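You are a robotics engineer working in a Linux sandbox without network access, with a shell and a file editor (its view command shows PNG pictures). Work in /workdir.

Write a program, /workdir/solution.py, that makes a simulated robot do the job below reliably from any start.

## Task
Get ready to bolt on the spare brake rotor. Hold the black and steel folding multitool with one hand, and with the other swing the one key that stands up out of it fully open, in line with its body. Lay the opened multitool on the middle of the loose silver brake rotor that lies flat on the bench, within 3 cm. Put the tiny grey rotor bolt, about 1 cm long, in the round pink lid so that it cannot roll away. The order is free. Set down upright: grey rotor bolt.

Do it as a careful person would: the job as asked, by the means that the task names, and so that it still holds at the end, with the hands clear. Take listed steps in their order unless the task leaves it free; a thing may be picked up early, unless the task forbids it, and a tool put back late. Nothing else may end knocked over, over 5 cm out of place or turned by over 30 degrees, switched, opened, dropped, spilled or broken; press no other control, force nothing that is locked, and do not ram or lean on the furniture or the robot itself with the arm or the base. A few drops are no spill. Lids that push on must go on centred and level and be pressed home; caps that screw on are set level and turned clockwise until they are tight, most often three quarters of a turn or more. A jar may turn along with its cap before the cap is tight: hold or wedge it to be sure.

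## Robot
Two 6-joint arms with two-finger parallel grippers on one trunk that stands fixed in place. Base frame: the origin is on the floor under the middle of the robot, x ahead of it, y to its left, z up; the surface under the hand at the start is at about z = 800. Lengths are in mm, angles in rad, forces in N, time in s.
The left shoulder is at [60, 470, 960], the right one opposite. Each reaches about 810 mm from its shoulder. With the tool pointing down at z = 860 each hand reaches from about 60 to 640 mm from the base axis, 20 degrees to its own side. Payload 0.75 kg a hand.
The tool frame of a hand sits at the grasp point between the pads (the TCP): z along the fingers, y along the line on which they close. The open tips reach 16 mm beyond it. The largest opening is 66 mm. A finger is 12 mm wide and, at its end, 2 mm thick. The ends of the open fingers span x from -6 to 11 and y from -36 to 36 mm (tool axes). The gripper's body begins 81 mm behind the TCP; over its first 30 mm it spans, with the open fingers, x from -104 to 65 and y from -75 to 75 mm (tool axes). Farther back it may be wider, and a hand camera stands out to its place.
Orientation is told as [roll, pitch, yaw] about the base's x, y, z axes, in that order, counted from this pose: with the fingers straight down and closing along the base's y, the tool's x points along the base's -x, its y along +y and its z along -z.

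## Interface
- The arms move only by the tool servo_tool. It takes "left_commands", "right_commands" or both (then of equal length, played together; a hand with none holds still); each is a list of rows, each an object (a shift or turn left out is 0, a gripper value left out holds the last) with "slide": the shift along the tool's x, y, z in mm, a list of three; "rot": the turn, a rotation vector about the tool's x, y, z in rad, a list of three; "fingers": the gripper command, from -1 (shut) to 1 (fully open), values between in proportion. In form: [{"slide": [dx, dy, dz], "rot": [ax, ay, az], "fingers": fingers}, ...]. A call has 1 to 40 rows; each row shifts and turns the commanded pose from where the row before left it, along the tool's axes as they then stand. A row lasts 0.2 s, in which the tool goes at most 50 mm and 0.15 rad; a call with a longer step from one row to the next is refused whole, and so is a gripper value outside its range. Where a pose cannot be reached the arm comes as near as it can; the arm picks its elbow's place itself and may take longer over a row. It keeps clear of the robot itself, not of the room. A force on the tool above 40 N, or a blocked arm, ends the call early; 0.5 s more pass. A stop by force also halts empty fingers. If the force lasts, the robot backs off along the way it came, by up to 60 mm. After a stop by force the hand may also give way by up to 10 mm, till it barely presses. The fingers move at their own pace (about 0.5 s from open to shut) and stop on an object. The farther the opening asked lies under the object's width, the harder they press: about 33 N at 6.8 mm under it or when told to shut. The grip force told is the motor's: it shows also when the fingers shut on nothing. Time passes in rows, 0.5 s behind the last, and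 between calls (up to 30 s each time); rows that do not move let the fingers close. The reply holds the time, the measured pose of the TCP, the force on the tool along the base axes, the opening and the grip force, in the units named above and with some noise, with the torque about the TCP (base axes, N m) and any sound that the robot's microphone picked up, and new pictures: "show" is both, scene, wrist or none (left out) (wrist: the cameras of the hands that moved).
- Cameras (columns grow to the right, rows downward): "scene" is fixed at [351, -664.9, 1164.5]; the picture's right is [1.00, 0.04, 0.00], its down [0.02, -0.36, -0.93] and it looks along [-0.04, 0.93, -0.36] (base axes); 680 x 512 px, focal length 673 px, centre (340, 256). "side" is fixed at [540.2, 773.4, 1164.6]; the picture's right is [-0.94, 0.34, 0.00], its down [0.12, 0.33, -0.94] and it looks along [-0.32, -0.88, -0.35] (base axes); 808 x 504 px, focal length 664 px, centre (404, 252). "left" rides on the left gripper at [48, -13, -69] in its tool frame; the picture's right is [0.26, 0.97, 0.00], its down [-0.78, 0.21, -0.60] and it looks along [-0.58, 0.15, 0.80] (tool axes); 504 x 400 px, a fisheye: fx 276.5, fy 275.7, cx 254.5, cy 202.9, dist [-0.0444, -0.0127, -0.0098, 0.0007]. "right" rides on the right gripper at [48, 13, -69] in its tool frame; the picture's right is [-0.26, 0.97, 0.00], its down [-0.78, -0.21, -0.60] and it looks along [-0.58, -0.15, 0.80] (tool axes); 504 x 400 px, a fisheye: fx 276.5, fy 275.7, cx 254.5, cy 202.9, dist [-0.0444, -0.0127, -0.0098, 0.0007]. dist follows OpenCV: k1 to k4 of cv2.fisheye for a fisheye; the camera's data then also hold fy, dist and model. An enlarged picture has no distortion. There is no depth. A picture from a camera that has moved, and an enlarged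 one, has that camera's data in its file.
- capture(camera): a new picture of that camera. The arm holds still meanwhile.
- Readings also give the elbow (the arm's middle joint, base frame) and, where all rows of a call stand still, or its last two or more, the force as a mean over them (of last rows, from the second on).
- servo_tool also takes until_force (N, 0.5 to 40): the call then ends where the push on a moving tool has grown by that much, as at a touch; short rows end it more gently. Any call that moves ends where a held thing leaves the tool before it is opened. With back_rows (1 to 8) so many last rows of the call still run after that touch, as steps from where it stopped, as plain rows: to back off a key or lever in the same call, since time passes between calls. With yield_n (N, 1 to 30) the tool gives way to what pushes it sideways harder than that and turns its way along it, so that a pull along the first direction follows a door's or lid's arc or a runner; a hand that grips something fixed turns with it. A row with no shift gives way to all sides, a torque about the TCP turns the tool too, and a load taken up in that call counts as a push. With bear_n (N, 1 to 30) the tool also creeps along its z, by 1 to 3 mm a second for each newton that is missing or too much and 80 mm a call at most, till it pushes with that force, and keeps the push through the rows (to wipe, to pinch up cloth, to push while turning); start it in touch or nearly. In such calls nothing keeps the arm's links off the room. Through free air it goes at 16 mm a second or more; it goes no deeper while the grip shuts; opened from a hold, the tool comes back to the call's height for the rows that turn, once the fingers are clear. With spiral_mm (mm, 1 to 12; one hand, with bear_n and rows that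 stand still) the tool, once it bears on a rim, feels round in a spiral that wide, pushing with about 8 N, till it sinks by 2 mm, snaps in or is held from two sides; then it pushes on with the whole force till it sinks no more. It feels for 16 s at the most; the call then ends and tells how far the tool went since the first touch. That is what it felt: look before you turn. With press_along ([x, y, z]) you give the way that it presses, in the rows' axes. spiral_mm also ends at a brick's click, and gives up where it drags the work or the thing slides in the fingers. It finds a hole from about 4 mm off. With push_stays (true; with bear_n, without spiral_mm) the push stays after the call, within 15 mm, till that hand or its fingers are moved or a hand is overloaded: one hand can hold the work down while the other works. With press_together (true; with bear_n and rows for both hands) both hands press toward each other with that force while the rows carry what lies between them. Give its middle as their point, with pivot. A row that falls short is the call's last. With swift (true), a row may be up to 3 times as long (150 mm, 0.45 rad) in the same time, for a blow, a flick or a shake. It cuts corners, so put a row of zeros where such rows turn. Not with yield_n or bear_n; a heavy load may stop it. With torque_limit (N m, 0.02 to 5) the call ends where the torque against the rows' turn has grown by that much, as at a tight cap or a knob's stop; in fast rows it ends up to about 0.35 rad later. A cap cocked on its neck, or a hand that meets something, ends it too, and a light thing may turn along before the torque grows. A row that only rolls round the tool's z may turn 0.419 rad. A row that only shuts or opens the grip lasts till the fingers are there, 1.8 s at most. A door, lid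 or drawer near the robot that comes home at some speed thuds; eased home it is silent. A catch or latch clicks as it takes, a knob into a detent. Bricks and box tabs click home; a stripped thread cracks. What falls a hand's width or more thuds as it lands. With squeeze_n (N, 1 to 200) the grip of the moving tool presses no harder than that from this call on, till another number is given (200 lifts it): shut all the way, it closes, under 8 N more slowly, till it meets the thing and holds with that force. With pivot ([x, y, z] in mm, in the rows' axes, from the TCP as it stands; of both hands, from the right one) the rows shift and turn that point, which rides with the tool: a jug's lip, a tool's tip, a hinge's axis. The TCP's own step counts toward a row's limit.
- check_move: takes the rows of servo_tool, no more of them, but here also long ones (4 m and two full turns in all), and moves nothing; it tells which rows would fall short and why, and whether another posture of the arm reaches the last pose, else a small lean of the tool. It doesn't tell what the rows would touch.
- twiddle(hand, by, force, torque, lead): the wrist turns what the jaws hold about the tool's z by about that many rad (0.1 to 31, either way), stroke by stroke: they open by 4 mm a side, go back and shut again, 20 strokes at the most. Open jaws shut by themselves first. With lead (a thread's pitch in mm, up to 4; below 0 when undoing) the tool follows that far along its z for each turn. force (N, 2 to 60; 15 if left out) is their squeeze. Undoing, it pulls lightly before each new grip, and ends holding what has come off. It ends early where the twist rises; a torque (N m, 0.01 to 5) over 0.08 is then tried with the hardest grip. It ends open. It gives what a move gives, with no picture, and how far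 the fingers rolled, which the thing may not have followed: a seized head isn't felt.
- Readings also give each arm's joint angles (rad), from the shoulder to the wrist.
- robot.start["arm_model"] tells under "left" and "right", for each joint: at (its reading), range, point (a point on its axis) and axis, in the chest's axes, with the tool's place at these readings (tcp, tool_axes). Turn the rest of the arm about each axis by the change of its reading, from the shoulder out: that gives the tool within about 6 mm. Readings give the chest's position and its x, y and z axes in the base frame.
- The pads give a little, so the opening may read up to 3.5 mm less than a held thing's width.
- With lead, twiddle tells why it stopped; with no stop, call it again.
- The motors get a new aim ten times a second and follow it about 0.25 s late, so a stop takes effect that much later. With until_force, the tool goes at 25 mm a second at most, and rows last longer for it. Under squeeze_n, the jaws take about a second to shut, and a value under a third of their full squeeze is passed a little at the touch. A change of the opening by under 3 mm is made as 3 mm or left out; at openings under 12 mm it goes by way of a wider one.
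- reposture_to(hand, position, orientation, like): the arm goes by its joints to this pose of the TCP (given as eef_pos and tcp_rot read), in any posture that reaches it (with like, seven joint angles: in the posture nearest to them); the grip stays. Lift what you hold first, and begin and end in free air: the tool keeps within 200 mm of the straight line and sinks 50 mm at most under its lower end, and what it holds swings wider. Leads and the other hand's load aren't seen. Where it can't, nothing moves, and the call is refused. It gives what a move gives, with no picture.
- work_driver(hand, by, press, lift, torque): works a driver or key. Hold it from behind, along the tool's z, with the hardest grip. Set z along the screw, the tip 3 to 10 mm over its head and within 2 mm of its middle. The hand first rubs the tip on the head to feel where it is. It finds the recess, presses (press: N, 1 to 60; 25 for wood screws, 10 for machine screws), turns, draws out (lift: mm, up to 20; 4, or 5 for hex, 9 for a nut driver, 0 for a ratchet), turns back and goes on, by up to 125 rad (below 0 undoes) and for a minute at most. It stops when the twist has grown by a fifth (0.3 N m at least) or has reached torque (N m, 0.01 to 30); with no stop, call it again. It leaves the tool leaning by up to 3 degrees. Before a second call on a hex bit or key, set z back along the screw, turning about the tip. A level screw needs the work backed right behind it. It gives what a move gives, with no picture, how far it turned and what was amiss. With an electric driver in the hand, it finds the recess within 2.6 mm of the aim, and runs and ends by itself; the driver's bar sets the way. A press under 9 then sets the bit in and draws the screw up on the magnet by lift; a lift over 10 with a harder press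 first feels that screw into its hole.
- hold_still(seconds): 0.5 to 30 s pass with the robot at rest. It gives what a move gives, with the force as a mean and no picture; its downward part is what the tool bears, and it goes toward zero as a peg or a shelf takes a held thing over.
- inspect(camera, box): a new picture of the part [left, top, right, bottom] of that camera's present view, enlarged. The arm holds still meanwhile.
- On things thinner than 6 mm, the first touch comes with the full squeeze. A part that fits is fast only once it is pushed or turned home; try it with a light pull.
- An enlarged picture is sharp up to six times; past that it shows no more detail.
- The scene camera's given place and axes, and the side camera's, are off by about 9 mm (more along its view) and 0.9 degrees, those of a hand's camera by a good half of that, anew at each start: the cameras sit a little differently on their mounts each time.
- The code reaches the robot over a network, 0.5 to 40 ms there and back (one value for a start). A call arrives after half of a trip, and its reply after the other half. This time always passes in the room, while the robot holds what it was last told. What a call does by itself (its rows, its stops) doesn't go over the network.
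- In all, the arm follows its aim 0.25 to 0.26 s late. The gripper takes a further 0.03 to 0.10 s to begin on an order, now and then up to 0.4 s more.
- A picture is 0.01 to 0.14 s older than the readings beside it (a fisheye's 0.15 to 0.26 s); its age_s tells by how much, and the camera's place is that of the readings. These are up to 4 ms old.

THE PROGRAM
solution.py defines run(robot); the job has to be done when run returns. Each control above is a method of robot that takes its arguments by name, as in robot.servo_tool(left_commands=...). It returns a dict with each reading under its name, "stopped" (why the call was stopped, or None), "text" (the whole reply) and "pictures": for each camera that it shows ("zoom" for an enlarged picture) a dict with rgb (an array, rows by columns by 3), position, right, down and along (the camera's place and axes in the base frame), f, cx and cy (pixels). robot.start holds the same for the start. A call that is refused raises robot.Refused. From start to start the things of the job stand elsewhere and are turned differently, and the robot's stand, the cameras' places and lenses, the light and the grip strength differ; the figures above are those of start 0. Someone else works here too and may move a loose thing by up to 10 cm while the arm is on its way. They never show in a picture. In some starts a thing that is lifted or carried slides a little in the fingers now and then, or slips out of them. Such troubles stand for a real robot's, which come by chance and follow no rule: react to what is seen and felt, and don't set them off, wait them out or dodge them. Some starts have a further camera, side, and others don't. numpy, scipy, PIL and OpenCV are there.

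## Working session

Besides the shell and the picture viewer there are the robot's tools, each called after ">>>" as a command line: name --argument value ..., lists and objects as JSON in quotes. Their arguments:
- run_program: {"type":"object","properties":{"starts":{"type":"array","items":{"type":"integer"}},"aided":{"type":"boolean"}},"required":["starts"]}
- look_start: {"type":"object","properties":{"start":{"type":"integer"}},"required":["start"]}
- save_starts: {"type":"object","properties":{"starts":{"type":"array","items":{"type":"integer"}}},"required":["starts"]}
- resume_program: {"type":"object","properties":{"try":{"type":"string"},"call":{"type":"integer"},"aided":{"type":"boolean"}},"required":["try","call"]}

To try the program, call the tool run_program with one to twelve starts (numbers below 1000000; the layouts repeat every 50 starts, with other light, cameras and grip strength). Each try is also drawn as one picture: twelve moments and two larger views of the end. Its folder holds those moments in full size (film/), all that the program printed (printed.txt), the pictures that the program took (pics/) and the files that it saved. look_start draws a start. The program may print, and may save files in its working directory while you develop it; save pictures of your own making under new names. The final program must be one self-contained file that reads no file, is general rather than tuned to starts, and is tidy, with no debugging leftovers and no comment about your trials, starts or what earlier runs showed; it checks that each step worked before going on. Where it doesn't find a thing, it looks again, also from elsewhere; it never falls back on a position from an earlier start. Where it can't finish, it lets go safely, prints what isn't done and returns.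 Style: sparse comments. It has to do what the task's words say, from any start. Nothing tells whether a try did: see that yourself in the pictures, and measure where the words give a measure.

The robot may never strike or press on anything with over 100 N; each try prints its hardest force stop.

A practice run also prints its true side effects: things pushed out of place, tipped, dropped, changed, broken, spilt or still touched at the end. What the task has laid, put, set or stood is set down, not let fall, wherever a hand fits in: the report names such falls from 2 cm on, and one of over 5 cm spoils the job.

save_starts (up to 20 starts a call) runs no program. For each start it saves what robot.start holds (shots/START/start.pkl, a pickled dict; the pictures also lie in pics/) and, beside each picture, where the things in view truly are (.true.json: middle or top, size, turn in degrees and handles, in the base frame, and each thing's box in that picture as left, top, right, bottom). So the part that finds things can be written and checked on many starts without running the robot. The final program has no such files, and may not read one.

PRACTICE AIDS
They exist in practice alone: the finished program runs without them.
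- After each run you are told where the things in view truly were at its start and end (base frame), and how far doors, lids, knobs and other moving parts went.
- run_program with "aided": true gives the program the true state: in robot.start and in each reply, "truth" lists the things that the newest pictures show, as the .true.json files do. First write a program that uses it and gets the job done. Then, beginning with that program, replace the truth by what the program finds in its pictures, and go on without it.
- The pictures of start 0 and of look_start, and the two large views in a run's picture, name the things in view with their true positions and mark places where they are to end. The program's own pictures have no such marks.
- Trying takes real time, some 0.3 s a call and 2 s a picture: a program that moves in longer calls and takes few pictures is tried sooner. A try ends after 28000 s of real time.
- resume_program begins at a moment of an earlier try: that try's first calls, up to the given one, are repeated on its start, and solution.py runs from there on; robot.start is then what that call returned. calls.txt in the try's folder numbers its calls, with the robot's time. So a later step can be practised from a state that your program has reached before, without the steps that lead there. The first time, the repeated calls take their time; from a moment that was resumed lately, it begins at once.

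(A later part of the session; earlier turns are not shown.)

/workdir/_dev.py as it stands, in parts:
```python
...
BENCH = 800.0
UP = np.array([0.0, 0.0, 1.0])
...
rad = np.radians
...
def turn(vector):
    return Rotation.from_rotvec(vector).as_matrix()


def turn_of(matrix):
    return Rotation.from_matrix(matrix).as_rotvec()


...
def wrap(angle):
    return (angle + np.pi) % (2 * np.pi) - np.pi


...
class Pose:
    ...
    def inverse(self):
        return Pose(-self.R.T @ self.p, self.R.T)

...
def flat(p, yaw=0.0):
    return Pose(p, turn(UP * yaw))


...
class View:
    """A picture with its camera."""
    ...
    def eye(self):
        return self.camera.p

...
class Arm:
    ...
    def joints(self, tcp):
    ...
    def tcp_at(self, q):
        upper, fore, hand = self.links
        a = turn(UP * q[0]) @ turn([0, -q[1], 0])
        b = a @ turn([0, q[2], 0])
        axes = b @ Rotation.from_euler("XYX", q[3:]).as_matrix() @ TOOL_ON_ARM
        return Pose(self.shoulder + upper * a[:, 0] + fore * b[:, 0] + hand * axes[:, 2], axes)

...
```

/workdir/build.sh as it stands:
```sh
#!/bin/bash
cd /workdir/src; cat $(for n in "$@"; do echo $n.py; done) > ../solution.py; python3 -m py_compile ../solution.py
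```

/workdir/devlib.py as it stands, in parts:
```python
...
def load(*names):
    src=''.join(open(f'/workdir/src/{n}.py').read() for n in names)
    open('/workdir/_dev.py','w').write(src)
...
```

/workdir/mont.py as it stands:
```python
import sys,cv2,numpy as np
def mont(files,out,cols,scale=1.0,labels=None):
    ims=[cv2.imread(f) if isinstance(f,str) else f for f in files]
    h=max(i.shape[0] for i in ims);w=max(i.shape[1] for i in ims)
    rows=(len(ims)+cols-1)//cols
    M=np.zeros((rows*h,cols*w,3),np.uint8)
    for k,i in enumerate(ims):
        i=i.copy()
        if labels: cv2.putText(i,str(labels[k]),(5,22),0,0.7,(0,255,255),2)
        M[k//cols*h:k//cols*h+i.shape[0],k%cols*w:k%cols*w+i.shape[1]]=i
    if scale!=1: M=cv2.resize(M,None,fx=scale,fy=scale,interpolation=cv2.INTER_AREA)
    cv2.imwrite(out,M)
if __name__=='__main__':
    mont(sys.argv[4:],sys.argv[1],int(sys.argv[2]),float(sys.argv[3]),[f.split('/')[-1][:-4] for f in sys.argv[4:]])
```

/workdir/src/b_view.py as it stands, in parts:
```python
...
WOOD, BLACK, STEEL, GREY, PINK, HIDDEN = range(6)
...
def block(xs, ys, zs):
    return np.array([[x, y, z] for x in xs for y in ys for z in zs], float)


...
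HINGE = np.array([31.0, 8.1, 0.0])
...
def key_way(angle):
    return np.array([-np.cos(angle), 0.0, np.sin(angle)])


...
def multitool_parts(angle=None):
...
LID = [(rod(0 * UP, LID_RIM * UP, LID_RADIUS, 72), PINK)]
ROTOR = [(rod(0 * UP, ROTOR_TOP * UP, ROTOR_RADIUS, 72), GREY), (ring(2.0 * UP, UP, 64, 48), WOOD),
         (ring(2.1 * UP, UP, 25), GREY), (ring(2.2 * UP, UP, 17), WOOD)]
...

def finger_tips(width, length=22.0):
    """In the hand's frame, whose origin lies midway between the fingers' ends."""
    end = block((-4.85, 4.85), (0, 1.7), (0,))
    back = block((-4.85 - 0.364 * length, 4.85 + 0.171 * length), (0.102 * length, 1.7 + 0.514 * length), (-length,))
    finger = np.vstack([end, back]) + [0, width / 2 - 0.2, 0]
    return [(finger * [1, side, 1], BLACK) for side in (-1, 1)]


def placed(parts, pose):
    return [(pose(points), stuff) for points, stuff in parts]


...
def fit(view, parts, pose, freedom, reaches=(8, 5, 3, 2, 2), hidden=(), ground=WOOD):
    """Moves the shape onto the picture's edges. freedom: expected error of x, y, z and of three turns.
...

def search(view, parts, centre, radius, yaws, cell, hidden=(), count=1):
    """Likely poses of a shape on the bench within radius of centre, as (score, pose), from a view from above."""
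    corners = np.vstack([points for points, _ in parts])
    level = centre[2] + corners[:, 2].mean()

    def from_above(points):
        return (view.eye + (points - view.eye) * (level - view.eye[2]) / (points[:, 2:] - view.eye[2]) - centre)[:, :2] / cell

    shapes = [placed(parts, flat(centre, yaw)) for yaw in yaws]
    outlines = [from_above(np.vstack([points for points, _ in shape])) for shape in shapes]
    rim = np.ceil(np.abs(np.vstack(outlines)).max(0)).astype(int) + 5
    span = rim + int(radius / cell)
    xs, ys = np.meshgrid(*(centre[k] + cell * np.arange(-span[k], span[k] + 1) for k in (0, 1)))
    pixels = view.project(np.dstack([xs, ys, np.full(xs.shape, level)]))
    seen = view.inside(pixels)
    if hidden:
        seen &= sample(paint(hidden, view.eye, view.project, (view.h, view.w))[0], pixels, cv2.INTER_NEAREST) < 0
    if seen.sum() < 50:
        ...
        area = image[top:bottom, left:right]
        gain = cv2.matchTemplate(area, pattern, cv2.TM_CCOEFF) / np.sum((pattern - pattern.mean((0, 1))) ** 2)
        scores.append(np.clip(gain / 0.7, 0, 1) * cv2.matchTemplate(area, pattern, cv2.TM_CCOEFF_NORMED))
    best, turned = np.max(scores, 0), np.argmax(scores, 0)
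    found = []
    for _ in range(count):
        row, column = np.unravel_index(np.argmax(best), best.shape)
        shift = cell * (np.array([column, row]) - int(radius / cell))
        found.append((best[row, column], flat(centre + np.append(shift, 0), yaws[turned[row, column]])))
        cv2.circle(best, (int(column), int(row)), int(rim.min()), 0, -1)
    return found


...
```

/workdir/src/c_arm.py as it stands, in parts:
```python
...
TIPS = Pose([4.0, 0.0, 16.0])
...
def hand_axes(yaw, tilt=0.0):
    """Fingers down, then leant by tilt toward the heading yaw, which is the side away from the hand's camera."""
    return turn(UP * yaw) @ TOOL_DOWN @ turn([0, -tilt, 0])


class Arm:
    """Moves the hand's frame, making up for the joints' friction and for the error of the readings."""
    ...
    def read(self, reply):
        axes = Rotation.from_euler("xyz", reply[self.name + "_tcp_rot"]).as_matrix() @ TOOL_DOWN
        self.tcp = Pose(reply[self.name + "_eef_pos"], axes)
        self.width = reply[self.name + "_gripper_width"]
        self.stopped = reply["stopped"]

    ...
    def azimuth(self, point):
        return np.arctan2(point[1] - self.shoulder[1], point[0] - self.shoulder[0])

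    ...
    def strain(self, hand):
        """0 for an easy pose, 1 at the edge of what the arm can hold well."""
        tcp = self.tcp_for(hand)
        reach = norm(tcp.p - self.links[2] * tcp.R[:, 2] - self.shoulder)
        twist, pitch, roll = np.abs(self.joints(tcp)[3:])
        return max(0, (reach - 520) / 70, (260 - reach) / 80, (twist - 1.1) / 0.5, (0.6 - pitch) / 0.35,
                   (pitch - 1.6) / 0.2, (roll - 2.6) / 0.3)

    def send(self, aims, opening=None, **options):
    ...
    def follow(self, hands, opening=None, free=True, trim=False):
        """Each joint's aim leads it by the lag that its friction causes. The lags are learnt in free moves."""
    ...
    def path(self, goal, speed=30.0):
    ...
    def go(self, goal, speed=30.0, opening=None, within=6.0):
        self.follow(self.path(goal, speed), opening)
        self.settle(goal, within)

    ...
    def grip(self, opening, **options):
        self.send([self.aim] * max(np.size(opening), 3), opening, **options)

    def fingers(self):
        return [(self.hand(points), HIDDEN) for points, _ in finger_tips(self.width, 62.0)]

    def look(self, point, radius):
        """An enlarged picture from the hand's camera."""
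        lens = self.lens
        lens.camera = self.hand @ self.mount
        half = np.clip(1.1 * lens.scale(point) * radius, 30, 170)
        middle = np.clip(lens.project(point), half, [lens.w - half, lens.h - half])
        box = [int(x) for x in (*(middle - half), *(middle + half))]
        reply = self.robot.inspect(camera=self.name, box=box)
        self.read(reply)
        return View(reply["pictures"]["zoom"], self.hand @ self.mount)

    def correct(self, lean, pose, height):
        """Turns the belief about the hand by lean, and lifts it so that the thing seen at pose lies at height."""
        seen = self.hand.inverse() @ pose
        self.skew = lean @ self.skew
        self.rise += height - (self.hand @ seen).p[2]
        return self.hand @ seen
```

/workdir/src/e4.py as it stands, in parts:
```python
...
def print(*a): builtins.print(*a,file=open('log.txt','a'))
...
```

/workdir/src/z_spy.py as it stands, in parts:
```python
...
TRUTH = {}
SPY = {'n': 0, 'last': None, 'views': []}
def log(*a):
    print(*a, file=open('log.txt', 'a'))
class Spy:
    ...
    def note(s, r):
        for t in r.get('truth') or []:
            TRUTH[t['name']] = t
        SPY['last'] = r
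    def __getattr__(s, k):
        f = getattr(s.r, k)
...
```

View /workdir/v/a.png

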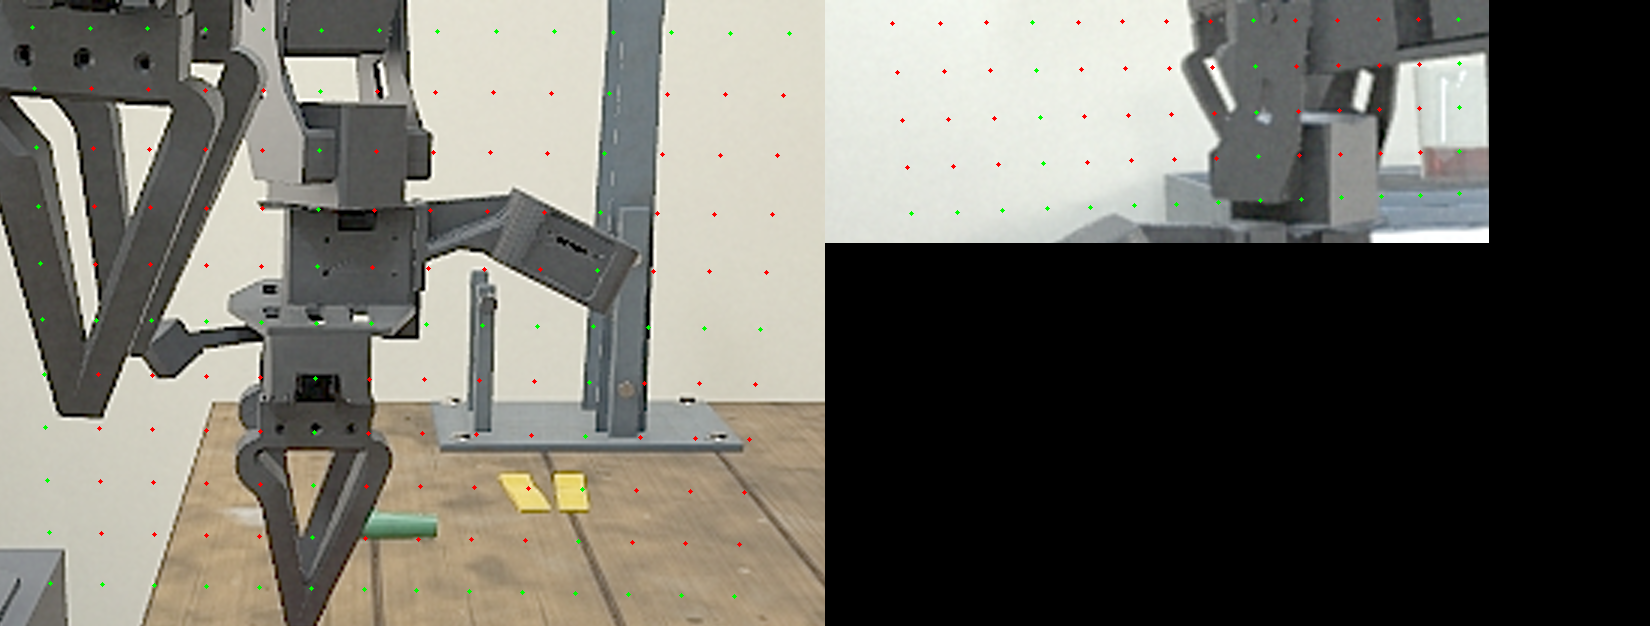

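```bash
cd /workdir && python3 - <<'E'
s=open('src/b_view.py').read()
a=s.index('def finger_tips(');b=s.index('def placed(')
s=s[:a]+'''def finger_parts(width, start, end, stuff):
    """A stretch of both fingers in the hand's frame, whose origin lies midway between their ends."""
    finger = np.vstack([block((-4.85 - 0.364 * d, 4.85 + 0.171 * d), (0.102 * d, 1.7 + 0.514 * d), (-d,)) for d in (start, end)])
    return [((finger + [0, width / 2 - 0.2, 0]) * [1, side, 1], stuff) for side in (-1, 1)]


'''+s[b:]
s=s.replace('''def search(view, parts, centre, radius, yaws, cell, hidden=(), count=1):
    """Likely poses of a shape on the bench within radius of centre, as (score, pose), from a view from above."""
    corners = np.vstack([points for points, _ in parts])
    level = centre[2] + corners[:, 2].mean()
''','''def search(view, parts, rests, centre, radius, cell, hidden=(), count=1):
    """Likely poses of a shape within radius of centre, as (score, pose). rests: the ways in which it may lie."""
    shapes = [placed(parts, rest.moved(centre)) for rest in rests]
    level = np.vstack([points for points, _ in shapes[0]])[:, 2].mean()
''').replace("    shapes = [placed(parts, flat(centre, yaw)) for yaw in yaws]\n","").replace("flat(centre + np.append(shift, 0), yaws[turned[row, column]])","rests[turned[row, column]].moved(centre + np.append(shift, 0))")
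open('src/b_view.py','w').write(s)
s=open('src/c_arm.py').read()
s=s.replace("return [(self.hand(points), HIDDEN) for points, _ in finger_tips(self.width, 62.0)]","return placed(finger_parts(self.width - 1, -1, 62, HIDDEN), self.hand)")
open('src/c_arm.py','w').write(s)
E
cat > src/e8.py <<'E'

def on_bench(p): return np.array([p[0], p[1], BENCH])
def facing(arm, point, distance, tilt=0.0, aside=0.0):
    yaw = arm.azimuth(point) + aside
    for tilt in np.arange(tilt, 1.1, 0.05):
        axes = hand_axes(yaw, tilt)
        pose = Pose(point - distance * axes[:, 2], axes)
        if arm.strain(pose) < 0.4: break
    return pose
def calibrate(arm):
    hand = arm.hand
    view = arm.look(hand.p, arm.width / 2 + 12)
    parts = finger_parts(arm.width, 0, 24, BLACK) + finger_parts(arm.width, 22, 60, HIDDEN)
    tries = [fit(view, parts, Pose(arm.hand([x, y, 0]), hand.R), [8, 8, 8, .002, .002, .002], (30, 20, 12, 8, 5, 3, 2)) for x, y in ((0, 0), (6, 6), (6, -6), (-6, 6), (-6, -6))]
    pose, share = max(tries, key=lambda t: t[1])
    log('fingers', [(arm.hand.inverse()(p.p), round(s, 2)) for p, s in tries])
    arm.mount = pose.inverse() @ view.camera
def keep(tag, arm, view):
    SPY['views'].append((tag, view.rgb, view.camera.p, view.camera.R, view.f, view.centre, arm.hand.p, arm.hand.R, arm.width, dict(TRUTH)))
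def lid_look(arm, guess, parts=LID):
    view = arm.look(guess, 150); keep('lid', arm, view)
    sc, pose = search(view, parts, [Pose()], on_bench(guess), 70, 3, arm.fingers())[0]
    pose, share = fit(view, parts, pose, [30, 30, 30, .1, .1, .001], (24, 16, 12, 8, 5, 3, 2, 2), arm.fingers())
    lean = np.cross(pose.R[:, 2], UP)
    log('lid', round(sc, 2), round(share, 2), pose.p, 'lean', np.degrees(lean))
    return arm.correct(turn(lean), pose, BENCH)
def align(arm, guess, parts):
    seen = []
    pose = facing(arm, guess, 190, 0.55)
    for side in (-60, 60):
        arm.go(pose.moved(side * pose.R[:, 1]))
        if not seen: calibrate(arm)
        p = lid_look(arm, guess, parts); guess = p.p
        seen.append((arm.tcp.p, arm.hand.inverse()(p.p), arm.tcp))
    (a, u, ta), (b, v, tb) = seen
    moved = b - a
    shown = arm.skew @ (ta.R @ TIPS(u) - tb.R @ TIPS(v))
    yaw = wrap(np.arctan2(moved[1], moved[0]) - np.arctan2(shown[1], shown[0]))
    arm.skew = turn(UP * yaw) @ arm.skew
    log('yaw', np.degrees(yaw), moved, shown, 'skew', np.degrees(turn_of(arm.skew)), arm.rise)
def tool_look(arm, pose, radius, yaws, angle):
    view = arm.look(pose.p, 55 + radius); keep('tool', arm, view)
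    parts = multitool_parts()
    sc, pose = search(view, parts, [flat([0, 0, 7], pose.yaw + y) for y in yaws], on_bench(pose.p), radius, 1.0, arm.fingers())[0]
    view = arm.look(pose.p, 55); keep('tool', arm, view)
    pose, share = fit(view, parts, pose, [6, 6, 6, .05, .05, .1], (8, 6, 4, 3, 2, 2), arm.fingers())
    lean = np.cross(pose.R[:, 2], UP)
    log('tool', round(sc, 2), round(share, 2), pose.p, np.degrees(pose.yaw), 'lean', np.degrees(lean), 'true', TRUTH['folding multitool']['centre'], TRUTH['folding multitool']['yaw'], TRUTH['star key']['now'])
    return arm.correct(turn(lean), pose, BENCH + 7)
def state(robot, tag):
    robot.capture(camera='scene')
    t = TRUTH['folding multitool']; log('STATE', tag, t['centre'], t['yaw'], t['tilt'], TRUTH['star key']['now'], 'moment', SPY['last']['right_moment'])
def work(robot):
    L, R = Arm(robot, 'left'), Arm(robot, 'right')
    L.go(Pose([300, 400, 1000], hand_axes(0)))
    align(R, on_bench(TRUTH['pink tub lid']['centre']), LID)
    R.go(Pose([300, -300, 1000], hand_axes(0.3)))
    align(L, on_bench(TRUTH['slotted brake rotor']['centre']), ROTOR)
    M = flat(TRUTH['folding multitool']['centre'], -np.pi / 2)
    hold = lambda M: Pose(M([-12, 0, -2.5]), hand_axes(M.yaw, rad(40)))
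    for d, r in ((110, 30), (45, 10), (15, 5)):
        g = hold(M); L.go(g.moved(-d * g.R[:, 2]), within=3)
        M = tool_look(L, M, r, rad([-10, -5, 0, 5, 10]), rad(70))
    L.go(hold(M), 10, within=1.5)
    L.grip(np.linspace(60, 0, 6)); state(robot, 'held')
    L.follow([L.hand.moved(-8 * UP)], free=False); L.send([L.aim.moved(-12 * UP)] * 2); state(robot, 'pressed')
    keep('held', L, L.look(M.p, 70))
    angle = rad(70)
    pinch = lambda M, a, r=40: Pose(M(HINGE + r * key_way(a)), hand_axes(M.yaw + np.pi, rad(40))) @ Pose([0, 0, 4])
    for d, r in ((110, 30), (45, 10)):
        g = pinch(M, angle); R.go(g.moved(-d * g.R[:, 2]), within=3)
        M = tool_look(R, M, r, rad([-10, -5, 0, 5, 10]), angle)
    R.go(pinch(M, angle), 10, opening=24, within=(1.3, 0.6, 1.0))
    keep('key', R, R.look(R.hand.p, 30))
    R.grip(np.linspace(20, 0, 4)); state(robot, 'pinched')
    for a in range(70, 180, 22):
        R.follow([pinch(M, b) for b in rad(np.linspace(a, a + 22, 6))[1:]], free=False)
        keep('key', R, R.look(R.hand.p, 30)); state(robot, a + 22)
    R.grip(24); R.go(R.hand.moved(30 * UP - 40 * R.hand.R[:, 2]), opening=66); state(robot, 'let go')
    M = tool_look(R, M, 10, rad([-10, -5, 0, 5, 10]), angle)
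    keep('held', L, L.look(M.p, 70))
    R.go(Pose([300, -300, 1000], hand_axes(0.3)))
    L.go(L.hand.moved(40 * UP), 10); state(robot, 'lifted')
    c = np.array(TRUTH['slotted brake rotor']['centre'])
    M = flat(c + [0, 0, 8], L.azimuth(c))
    L.go(hold(M).moved(40 * UP)); L.go(hold(M).moved(5 * UP), within=1.5); state(robot, 'over')
    L.follow(L.path(hold(M).moved(-4 * UP), 3), free=False); L.grip(66); L.go(L.hand.moved(60 * UP)); state(robot, 'laid')
    keep('laid', L, L.look(M.p, 100))
    L.go(Pose([300, 400, 1000], hand_axes(0)))
    b = np.array(TRUTH['spare bolt']['centre'])
    for d in (150, 80, 40, 22):
        R.go(facing(R, b, d, 0.1), opening=30); robot.capture(camera='right'); b = np.array(TRUTH['spare bolt']['centre']); keep('bolt', R, R.look(b, 20))
def run(robot):
    try: work(Spy(robot))
    except Exception: log(traceback.format_exc())
    pickle.dump(SPY['views'], open('views.pkl', 'wb'))
E
./build.sh a_geom b_view c_arm z_spy e8
```

```text
(no output)
```

>>> run_program --starts '[49]' --aided true

```text
start 49: the program ran to its end; ended at 8 s after 3 calls; force stops 0; side effects: none; picture: runs/012_start49/film.png
truly, at the start (base frame, mm): folding multitool middle [438.0, 24.0, 807.0], turned -90.0 degrees; star key middle [446.0, -2.0, 821.0], turned to 70.0 degrees (shut 0.0, open 180.0); slotted brake rotor middle [397.0, 172.0, 801.0], turned -161.0 degrees; spare bolt middle [498.0, -157.0, 805.0], turned -140.0 degrees; pink lid top [321.0, -135.0, 802.0], turned -94.0 degrees; pink tub lid middle [321.0, -135.0, 806.0], turned -94.0 degrees; four millimetre key middle [430.0, 39.0, 807.0], turned to -0.0 degrees (shut 0.0, open 180.0); three millimetre key middle [425.0, 5.0, 807.0], turned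 to -0.0 degrees (shut 0.0, open 180.0); five millimetre key middle [441.0, 37.0, 807.0], turned to -0.0 degrees (shut 0.0, open 180.0); cross-head key middle [435.0, 6.0, 807.0], turned to -0.0 degrees (shut 0.0, open 180.0); thinnest hex key middle [452.0, 46.0, 807.0], turned to -0.0 degrees (shut 0.0, open 180.0); pink rag middle [624.0, -424.0, 816.0], its own corners [[625.0, -274.0, 803.0], [603.0, -524.0, 803.0], [605.0, -567.0, 806.0], [737.0, -359.0, 808.0]], 38% lying open
truly, at the end (base frame, mm): folding multitool middle [438.0, 24.0, 807.0], turned -90.0 degrees; star key middle [446.0, -2.0, 821.0], turned to 70.0 degrees (shut 0.0, open 180.0); slotted brake rotor middle [397.0, 172.0, 801.0], turned -161.0 degrees; spare bolt middle [498.0, -157.0, 805.0], turned -140.0 degrees; pink lid top [321.0, -135.0, 802.0], turned -94.0 degrees; pink tub lid middle [321.0, -135.0, 806.0], turned -94.0 degrees; three millimetre key middle [425.0, 5.0, 807.0], turned to -0.0 degrees (shut 0.0, open 180.0); cross-head key middle [435.0, 6.0, 807.0], turned to -0.0 degrees (shut 0.0, open 180.0); four millimetre key middle [430.0, 39.0, 807.0], turned to -0.0 degrees (shut 0.0, open 180.0); five millimetre key middle [441.0, 37.0, 807.0], turned to -0.0 degrees (shut 0.0, open 180.0); thinnest hex key middle [452.0, 46.0, 807.0], turned to -0.0 degrees (shut 0.0, open 180.0); pink rag middle [624.0, -424.0, 816.0], its own corners [[625.0, -274.0, 803.0], [603.0, -524.0, 803.0], [605.0, -567.0, 806.0], [737.0, -359.0, 808.0]], 38% lying open; green star driver middle [380.0, 829.0, 806.0], turned -90.0 degrees
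truly, parts that move: star key turns from 0 (shut) to 180 (open) degrees: 70 at the start, 70 to 70 on the way, 70 at the end; four millimetre key turns from 0 (shut) to 180 (open) degrees: -0 at the start, -0 to -0 on the way, -0 at the end; three millimetre key turns from 0 (shut) to 180 (open) degrees: -0 at the start, -0 to -0 on the way, -0 at the end; five millimetre key turns from 0 (shut) to 180 (open) degrees: -0 at the start, -0 to -0 on the way, -0 at the end; cross-head key turns from 0 (shut) to 180 (open) degrees: -0 at the start, -0 to -0 on the way, -0 at the end; thinnest hex key turns from 0 (shut) to 180 (open) degrees: -0 at the start, -0 to -0 on the way, -0 at the end
```

```bash
cd /workdir && cut -c1-250 $(ls -d runs/* | tail -1)/log.txt | sed 's/lags.*\] / /' | head -150
```

```text
   #1 l t4.4 n19 at [298.8 400.1 999.8] err [1.2 0.1 0.2] F [-2.9 -0.8 -1.3] w 66.0 0.0  
   #2 r t8.1 n16 at [ 306.6 -250.8  963. ] err [ 0.2  0.2 -1.3] F [-1.6 -1.9 -3. ] w 66.0 0.1  
Traceback (most recent call last):
  File "solution.py", line 610, in run
    try: work(Spy(robot))
         ~~~~^^^^^^^^^^^^
  File "solution.py", line 572, in work
    align(R, on_bench(TRUTH['pink tub lid']['centre']), LID)
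    ~~~~~^^^^^^^^^^^^^^^^^^^^^^^^^^^^^^^^^^^^^^^^^^^^^^^^^^^
  File "solution.py", line 548, in align
    if not seen: calibrate(arm)
                 ~~~~~~~~~^^^^^
  File "solution.py", line 528, in calibrate
    view = arm.look(hand.p, arm.width / 2 + 12)
  File "solution.py", line 468, in look
    self.read(reply)
    ~~~~~~~~~^^^^^^^
  File "solution.py", line 347, in read
    axes = Rotation.from_euler("xyz", reply[self.name + "_tcp_rot"]).as_matrix() @ TOOL_DOWN
                                      ~~~~~^^^^^^^^^^^^^^^^^^^^^^^^
KeyError: 'right_tcp_rot'
```

```bash
cd /workdir && python3 - <<'E'
s=open('src/c_arm.py').read()
s=s.replace('''        reply = self.robot.inspect(camera=self.name, box=box)
        self.read(reply)
        return View(reply["pictures"]["zoom"], self.hand @ self.mount)
''','''        return View(self.robot.inspect(camera=self.name, box=box)["pictures"]["zoom"], lens.camera)
''')
open('src/c_arm.py','w').write(s)
s=open('src/z_spy.py').read()
s=s.replace("        SPY['last'] = r\n","        if 'left_eef_pos' in r: SPY['last'] = r\n")
open('src/z_spy.py','w').write(s)
E
./build.sh a_geom b_view c_arm z_spy e8
```

```text
(no output)
```

>>> run_program --starts '[49]' --aided true

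```text
start 49: the program ran to its end; ended at 92 s after 86 calls; force stops 0; side effects: none; picture: runs/013_start49/film.png
truly, at the start (base frame, mm): folding multitool middle [438.0, 24.0, 807.0], turned -90.0 degrees; star key middle [446.0, -2.0, 821.0], turned to 70.0 degrees (shut 0.0, open 180.0); slotted brake rotor middle [397.0, 172.0, 801.0], turned -161.0 degrees; spare bolt middle [498.0, -157.0, 805.0], turned -140.0 degrees; pink lid top [321.0, -135.0, 802.0], turned -94.0 degrees; pink tub lid middle [321.0, -135.0, 806.0], turned -94.0 degrees; four millimetre key middle [430.0, 39.0, 807.0], turned to -0.0 degrees (shut 0.0, open 180.0); three millimetre key middle [425.0, 5.0, 807.0], turned to -0.0 degrees (shut 0.0, open 180.0); five millimetre key middle [441.0, 37.0, 807.0], turned to -0.0 degrees (shut 0.0, open 180.0); cross-head key middle [435.0, 6.0, 807.0], turned to -0.0 degrees (shut 0.0, open 180.0); thinnest hex key middle [452.0, 46.0, 807.0], turned to -0.0 degrees (shut 0.0, open 180.0); pink rag middle [624.0, -424.0, 816.0], its own corners [[625.0, -274.0, 803.0], [603.0, -524.0, 803.0], [605.0, -567.0, 806.0], [737.0, -359.0, 808.0]], 38% lying open
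truly, at the end (base frame, mm): folding multitool middle [494.0, 195.0, 809.0], turned -34.0 degrees; star key middle [535.0, 177.0, 816.0], turned to 149.8 degrees (shut 0.0, open 180.0); slotted brake rotor middle [485.0, 192.0, 801.0], turned -161.0 degrees; spare bolt middle [498.0, -157.0, 805.0], turned -140.0 degrees; pink lid top [321.0, -135.0, 802.0], turned -94.0 degrees; pink tub lid middle [321.0, -135.0, 806.0], turned -94.0 degrees; pink rag middle [624.0, -424.0, 816.0], its own corners [[625.0, -274.0, 803.0], [603.0, -524.0, 803.0], [605.0, -567.0, 806.0], [737.0, -359.0, 808.0]], 38% lying open; three millimetre key middle [503.0, 173.0, 809.0], turned to -0.0 degrees (shut 0.0, open 180.0); cable adjuster middle [819.0, -201.0, 804.0], turned 132.0 degrees; thinnest hex key middle [484.0, 219.0, 809.0], turned to -0.0 degrees (shut 0.0, open 180.0); combination pliers middle [761.0, -357.0, 805.0], turned -173.0 degrees; cross-head key middle [507.0, 183.0, 809.0], turned to -0.0 degrees (shut 0.0, open 180.0); four millimetre key middle [477.0, 197.0, 809.0], turned to -0.0 degrees (shut 0.0, open 180.0); five millimetre key middle [486.0, 205.0, 809.0], turned to -0.0 degrees (shut 0.0, open 180.0); pliers handle middle [757.0, -375.0, 805.0], turned to 0.0 degrees (shut 0.0, open 32.0); long cap bolt middle [786.0, -399.0, 803.0], turned -167.0 degrees
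truly, parts that move: star key turns from 0 (shut) to 180 (open) degrees: 70 at the start, 70 to 149.8 on the way, 149.8 at the end; four millimetre key turns from 0 (shut) to 180 (open) degrees: -0 at the start, -0 to -0 on the way, -0 at the end; three millimetre key turns from 0 (shut) to 180 (open) degrees: -0 at the start, -0 to -0 on the way, -0 at the end; five millimetre key turns from 0 (shut) to 180 (open) degrees: -0 at the start, -0 to -0 on the way, -0 at the end; cross-head key turns from 0 (shut) to 180 (open) degrees: -0 at the start, -0 to -0 on the way, -0 at the end; thinnest hex key turns from 0 (shut) to 180 (open) degrees: -0 at the start, -0 to -0 on the way, -0 at the end; pliers handle turns from 0 (shut) to 32 (open) degrees: 0 at the start, 0 to 0 on the way, 0 at the end
```

```bash
cd /workdir && cut -c1-250 $(ls -d runs/* | tail -1)/log.txt | sed 's/lags.*\] / /' | head -150
```

```text
   #1 l t4.4 n19 at [298.8 400.1 999.8] err [1.2 0.1 0.2] F [-2.9 -0.8 -1.3] w 66.0 0.0  
   #2 r t8.1 n16 at [ 306.6 -250.8  963. ] err [ 0.2  0.2 -1.3] F [-1.6 -1.9 -3. ] w 66.0 0.1  
fingers [(array([ 0.8,  6.4, -7.6]), np.float64(0.82)), (array([ 0.8,  6.4, -7.6]), np.float64(0.83)), (array([ 0.2, -2.4,  2.6]), np.float64(0.17)), (array([ 0.8,  6.4, -7.6]), np.float64(0.83)), (array([-14.6,  -9. ,  24.4]), np.float64(0.51))]
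lid 0.87 0.98 [ 317.5 -136.7  798.9] lean [ 1.  -1.5  0. ]
   #5 r t10.5 n9 at [ 213.  -177.1  959.6] err [ 1.5 -0.7  1.9] F [ 0.8  1.7 -1.5] w 66.0 0.1  
lid 0.89 0.98 [ 325.8 -138.6  798.3] lean [ 0.3 -0.7  0. ]
yaw 0.7504586193923465 [-93.7  74.   -2. ] [-97.2  78.9  -1. ] skew [ 1.3 -2.2  0.8] -1.2457862302605918
   #7 r t13.7 n13 at [ 300.  -300.2 1000.6] err [ 0.1 -0.1 -0.6] F [3.4 0.8 2.9] w 66.0 0.1  
   #8 l t17.1 n14 at [282.2 192.8 960.7] err [ 1.1 -0.4  0.8] F [ 1.2 -2.3 -3. ] w 66.0 0.0  
fingers [(array([ 3.8, -2.6, -2.1]), np.float64(0.86)), (array([ 3.8, -2.6, -2.1]), np.float64(0.87)), (array([ 3.8, -2.6, -2.1]), np.float64(0.87)), (array([-9.9, 10.1, 21.1]), np.float64(0.46)), (array([ 3.8, -2.6, -2.1]), np.float64(0.86))]
lid 0.73 0.8 [399.2 157.8 810. ] lean [ 0.2  1.8 -0. ]
   #11 l t19.5 n9 at [360.8 283.5 959.8] err [ 2.5 -0.4  1. ] F [-0.7 -2.  -2.7] w 66.0 0.1  
lid 0.66 0.77 [393.3 173.4 794.9] lean [-2.  1.  0.]
yaw 5.340937893963175 [78.7 90.8  5.2] [79.6 76.2  6.3] skew [-1.9  2.6  5.3] -4.541561083433066
   #13 l t23.3 n16 at [437.  106.6 887.7] err [ 0.6 -1.   0.9] F [-3.4  1.8 -0.2] w 66.0 0.1  
tool 0.71 0.74 [440.1  18.9 802.2] -87.16851234747458 lean [ 0.5  0.1 -0. ] true [438.0, 24.0, 807.0] -90.0 70.0
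   #16 l t25.3 n7 at [439.   59.8 838.2] err [-0.3  1.   1.3] F [-1.6  0.6 -0.2] w 66.0 0.0  
tool 0.74 0.76 [436.7  20.  806.9] -87.25485554362373 lean [ 0.6  0.3 -0. ] true [438.0, 24.0, 807.0] -90.0 70.0
   #19 l t27.0 n5 at [435.8  42.1 816.3] err [-0.2  0.3 -0.2] F [-5.8  4.2 -0.6] w 66.0 0.0  
tool 0.75 0.72 [435.4  19.6 807. ] -87.218415113346 lean [ 0.1  0.1 -0. ] true [438.0, 24.0, 807.0] -90.0 70.0
   #22 l t28.8 n6 at [434.   30.6 805.5] err [-1.4 -0.9 -0.1] F [-2.3  1.9  1. ] w 66.0 0.1  
   #23 l t31.2 n6 at [434.1  30.9 805.2] err [-0.9 -0.7 -0.1] F [-2.3  1.1  0.8] w 38.2 32.9  
STATE held [438.0, 24.0, 807.0] -90.0 0 70.0 moment [-0.04, 0.06, 0.04]
   #25 l t32.4 n3 at [434.6  28.7 805.2] err [-6.9  0.4 -4.7] F [-7.4  7.4  5.7] w 38.2 31.7  
   #26 l t33.3 n2 at [436.6  25.6 804.7] err [-9.   2.2 -2.2] F [-9.4 10.5 15.9] w 38.2 32.3  
STATE pressed [441.0, 19.0, 807.0] -90.0 0 70.0 moment [-0.06, 0.06, -0.01]
   #29 r t38.1 n21 at [447.9 -64.6 923.1] err [ 1.2 -0.3  2.5] F [-0.1 -0.4 -0.4] w 66.0 0.0  
tool 0.59 0.67 [444.5  21.7 810.1] -88.26891488037793 lean [-2.1  0.7  0. ] true [442.0, 19.0, 807.0] -90.0 70.0
   #32 r t40.0 n6 at [452.5 -25.9 876. ] err [-0.5 -0.1  0.4] F [-5.1 -3.1  0.1] w 66.0 0.1  
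tool 0.46 0.65 [444.5  16.6 807.2] -88.28014962182078 lean [-0.1 -0.3  0. ] true [442.0, 18.0, 807.0] -90.0 70.0
   #35 r t42.6 n10 at [453.1   1.7 841.1] err [0.5 0.4 0.1] F [-6.9 -6.6  1.9] w 24.2 0.2  
   #37 r t44.0 n4 at [453.3   1.1 842.2] err [ 0.3  0.3 -1.1] F [-0.7 -2.4  1.8] w 3.2 33.1  
STATE pinched [442.0, 18.0, 807.0] -90.0 0 70.1 moment [-0.2, 0.11, 0.2]
   #39 r t46.0 n7 at [450.2  -5.3 843.1] err [-5.5  3.6  5.7] F [ 1.3  8.7 -1.9] w 3.2 32.7  
STATE 92 [439.0, 14.0, 807.0] -91.0 0 74.3 moment [0.33, -0.38, -0.31]
   #42 r t48.0 n7 at [449.7 -16.8 844.5] err [-11.2   4.4   4.1] F [ 2.4 10.5  0.6] w 3.2 33.3  
STATE 114 [438.0, 14.0, 807.0] -91.0 0 90.2 moment [0.15, -0.4, -0.25]
   #45 r t50.0 n7 at [450.  -28.9 842.3] err [-15.8   4.5  -0.6] F [2.6 7.5 7.2] w 3.2 33.3  
STATE 136 [438.0, 14.0, 807.0] -91.0 0 106.7 moment [0.06, -0.1, 0.15]
   #48 r t52.0 n7 at [450.4 -34.6 837.8] err [-23.1   4.3  -5.3] F [ 0.1  5.6 11.9] w 3.2 32.5  
STATE 158 [439.0, 14.0, 807.0] -90.0 0 116.5 moment [-0.03, -0.09, 0.02]
   #51 r t54.0 n7 at [455.5 -45.6 819.1] err [-14.4  -0.5  -7.8] F [-5.  -4.4 11.2] w 3.2 32.9  
STATE 180 [443.0, 17.0, 807.0] -89.0 0 149.6 moment [0.22, 0.24, 0.13]
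   #54 r t55.8 n3 at [455.5 -45.5 819.2] err [-14.5  -0.5  -7.8] F [-1.3  0.2 -0.3] w 24.0 0.0  
   #55 r t57.7 n7 at [455.  -72.3 868.2] err [7.5 1.4 8. ] F [ 6.1  2.9 -5.4] w 66.0 0.0  
   #56 r t58.8 n3 at [456.3 -72.3 873.4] err [4.1 0.  4.2] F [ 8.1  5.  -2.7] w 66.0 0.1  
STATE let go [443.0, 17.0, 807.0] -89.0 0 149.7 moment [0.02, 0.25, 0.21]
tool 0.6 0.65 [445.   14.6 807.7] -87.82108450100442 lean [-0.3  0.5  0. ] true [443.0, 17.0, 807.0] -89.0 149.7
   #61 r t63.8 n21 at [ 299.1 -300.6 1003.7] err [ 1.1 -0.3 -3.7] F [0.3 0.5 2. ] w 66.0 0.0  
   #62 l t66.1 n9 at [433.3  27.1 833.4] err [ 8.8 -3.2  7.3] F [-4.5  2.2 -4.8] w 38.2 32.8  
   #63 l t67.2 n3 at [434.8  26.4 838.8] err [ 4.6 -1.7  3.8] F [-0.7  0.2 -4.7] w 38.2 32.5  
STATE lifted [439.0, 19.0, 841.0] -90.0 1 149.7 moment [-0.24, 0.15, 0.01]
   #65 l t71.2 n17 at [476.3 195.3 850.4] err [-4.8 -2.  -1.2] F [ 5.2 -2.1 -2.1] w 38.2 32.3  
   #66 l t72.9 n5 at [474.9 199.9 809.2] err [2.  1.1 1.3] F [-0.5  1.8 -4.4] w 38.2 32.2  
   #67 l t74.0 n3 at [475.  198.2 811.4] err [-0.1 -0.3  0.2] F [ 1.1 -0.6 -2.7] w 38.2 32.9  
STATE over [492.0, 195.0, 815.0] -35.0 2 149.7 moment [-0.18, 0.08, -0.02]
   #69 l t76.5 n8 at [476.4 197.9 805.4] err [-3.   0.2 -1.2] F [ 1.5  1.1 -4.2] w 38.2 32.7  
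   #70 l t77.8 n3 at [476.  197.7 805.3] err [-2.9 -0.1 -1.3] F [ 0.3 -2.1 -1.5] w 66.0 0.1  
   #71 l t79.8 n6 at [476.9 199.2 866.8] err [-1.   1.7 -1.2] F [-2.1 -0.2 -2.1] w 66.0 0.0  
STATE laid [494.0, 195.0, 809.0] -34.0 0 149.8 moment [-0.09, 0.03, -0.06]
   #74 l t83.8 n17 at [ 301.2  401.7 1004.1] err [-1.2  1.7 -4.1] F [ 3.9 -0.2  3.4] w 66.0 0.1  
   #75 r t87.2 n14 at [ 479.1 -168.5  952.3] err [-0.2  1.7  1. ] F [11.9  9.   4.1] w 30.0 0.0  
   #78 r t89.2 n7 at [ 491.5 -161.5  885.5] err [-0.2  0.2 -0.9] F [-7.3 -4.9 -2.2] w 30.0 0.0  
   #81 r t90.8 n5 at [ 494.5 -158.5  845.4] err [-0.3  0.9 -0.6] F [-12.2  -8.4  -1.2] w 30.0 0.1  
   #84 r t92.2 n4 at [ 495.6 -158.   827.8] err [ 0.2  0.6 -1. ] F [-8.3 -5.5 -1.6] w 30.0 0.1  
```

```bash
cd /workdir && cat >> devlib.py <<'E'
def lastrun(k=1): return sorted(glob.glob('/workdir/runs/*'))[-k]
def gam(rgb,g=0.7): return (255*(rgb[...,::-1]/255.)**g).astype('u1')
E
python3 - <<'E'
from devlib import *
V=pickle.load(open(lastrun()+'/views.pkl','rb'))
print([v[0] for v in V])
S=[v for v in V if v[0] in('key','held')]
mont([gam(v[1]) for v in S],'v/a.png',4,0.65,[v[0] for v in S])
S=[v for v in V if v[0] in('bolt',)]+[V[13],V[1],V[3],V[9]]
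mont([gam(v[1]) for v in S],'v/b.png',4,0.65,[v[0] for v in S])
E
```

```text
['lid', 'lid', 'lid', 'lid', 'tool', 'tool', 'tool', 'tool', 'tool', 'tool', 'held', 'tool', 'tool', 'tool', 'tool', 'key', 'key', 'key', 'key', 'key', 'key', 'tool', 'tool', 'held', 'laid', 'bolt', 'bolt', 'bolt', 'bolt']
```

View /workdir/v/a.png

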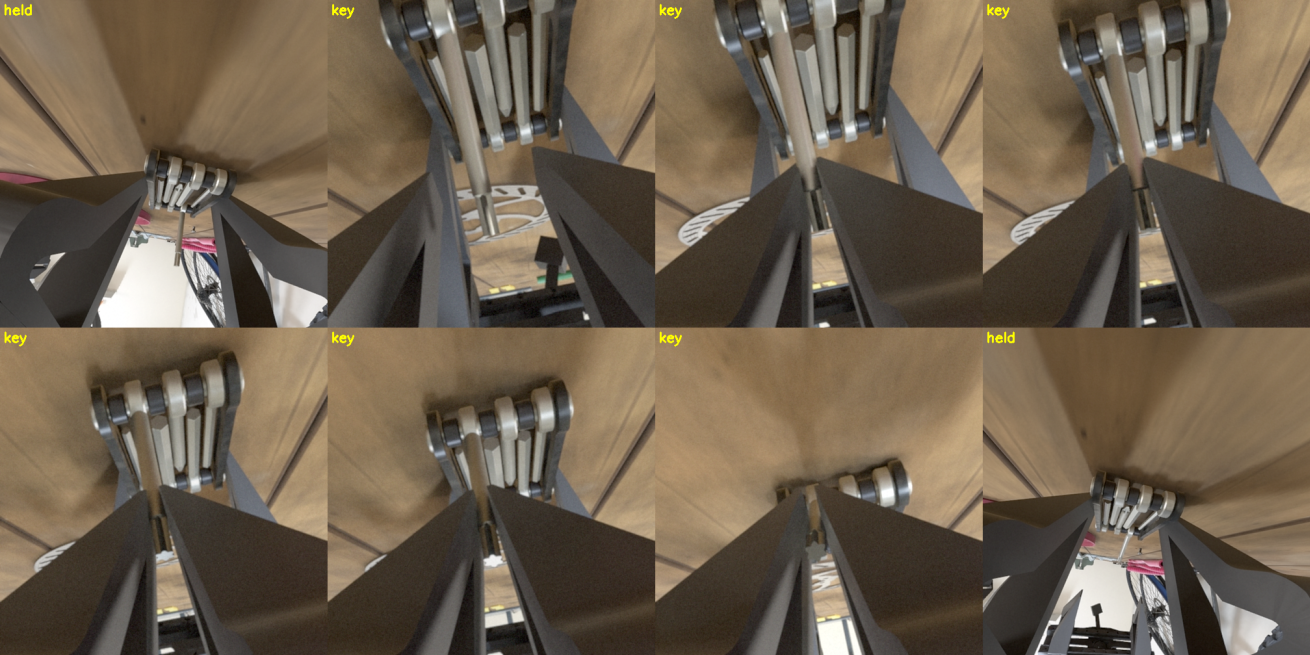

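View /workdir/v/b.png

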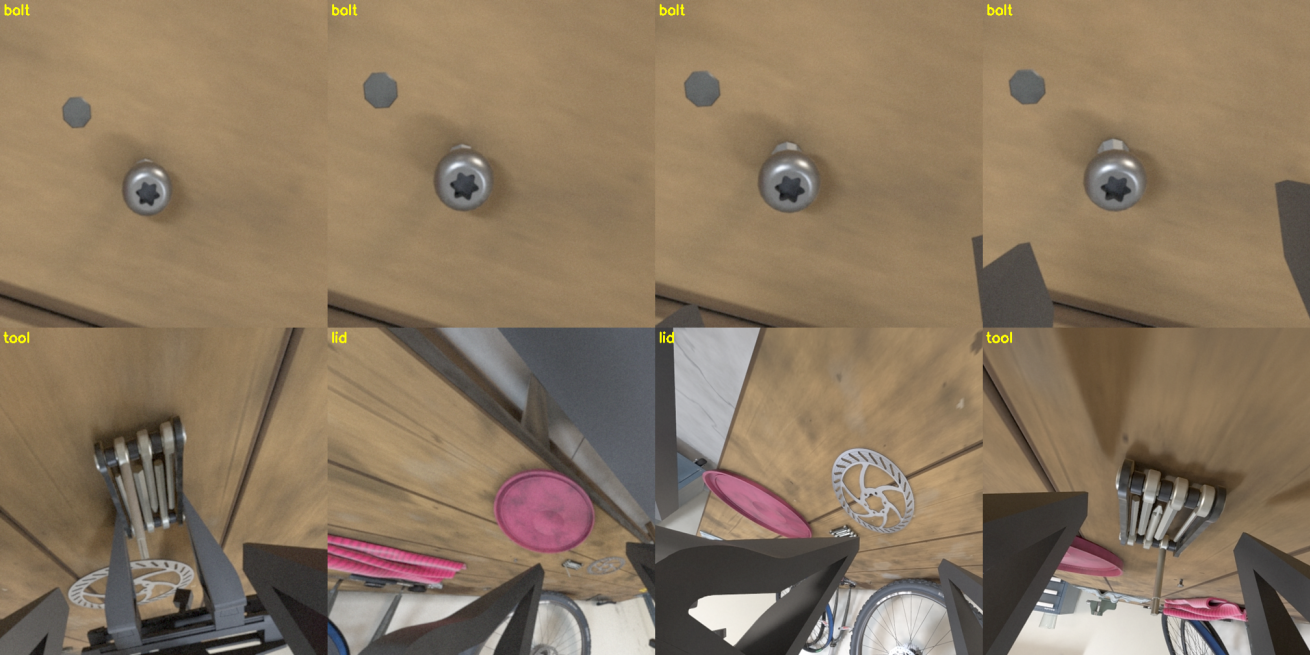

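View /workdir/runs/013_start49/film.png

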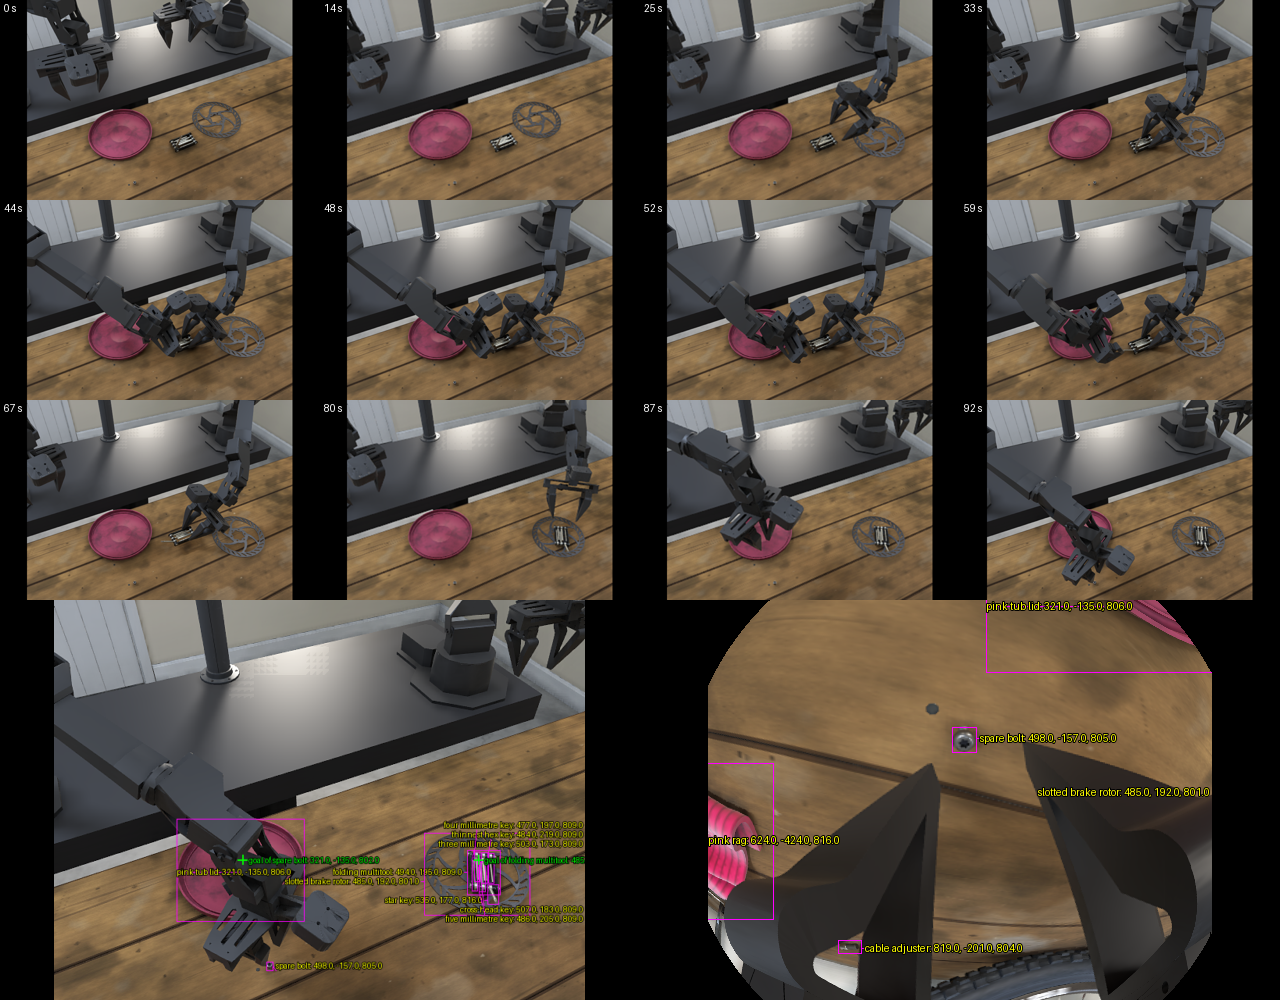

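```bash
cd /workdir && cat > src/e9.py <<'E'
Arm.send = _send
def jac(arm, q):
    P = arm.tcp_at(q)
    return np.transpose([np.append((Q.p - P.p) / 1000, turn_of(Q.R @ P.R.T)) * 1e4 for Q in (arm.tcp_at(q + s) for s in np.eye(6) / 1e4)])
def run(robot):
    robot = Spy(robot)
    R = Arm(robot, 'right')
    c = [430, -380, 815]
    g = Pose(c, hand_axes(R.azimuth(c) + 0.7, 0.6)); R.go(g.moved([0, 0, 60])); R.go(g, opening=0)
    R.send([R.aim.moved(-UP * k) for k in range(2, 36, 2)])
    a0 = R.aim; rng = np.random.default_rng(0); D = []
    for i in range(30):
        R.send([Pose(a0.p + rng.uniform(-1, 1, 3) * 9, turn(rng.uniform(-1, 1, 3) * 0.03) @ a0.R)] * 4)
        r = SPY['last']; q = R.joints(R.tcp)
        tau = jac(R, q).T @ np.append(r['right_contact_force'], r['right_moment'])
        D.append((R.joints(R.aim) - q, tau))
    L, T = np.array(D).transpose(1, 0, 2)
    np.set_printoptions(precision=3)
    for j in range(6):
        k, b = np.polyfit(L[:, j], -T[:, j], 1); log(j, k, b, 1 / np.polyfit(-T[:, j], L[:, j], 1)[0], np.std(L[:, j]), np.corrcoef(L[:, j], T[:, j])[0, 1])
    R.send([a0.moved(UP * 60)])
E
./build.sh a_geom b_view c_arm z_spy e9
```

```text
(no output)
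```

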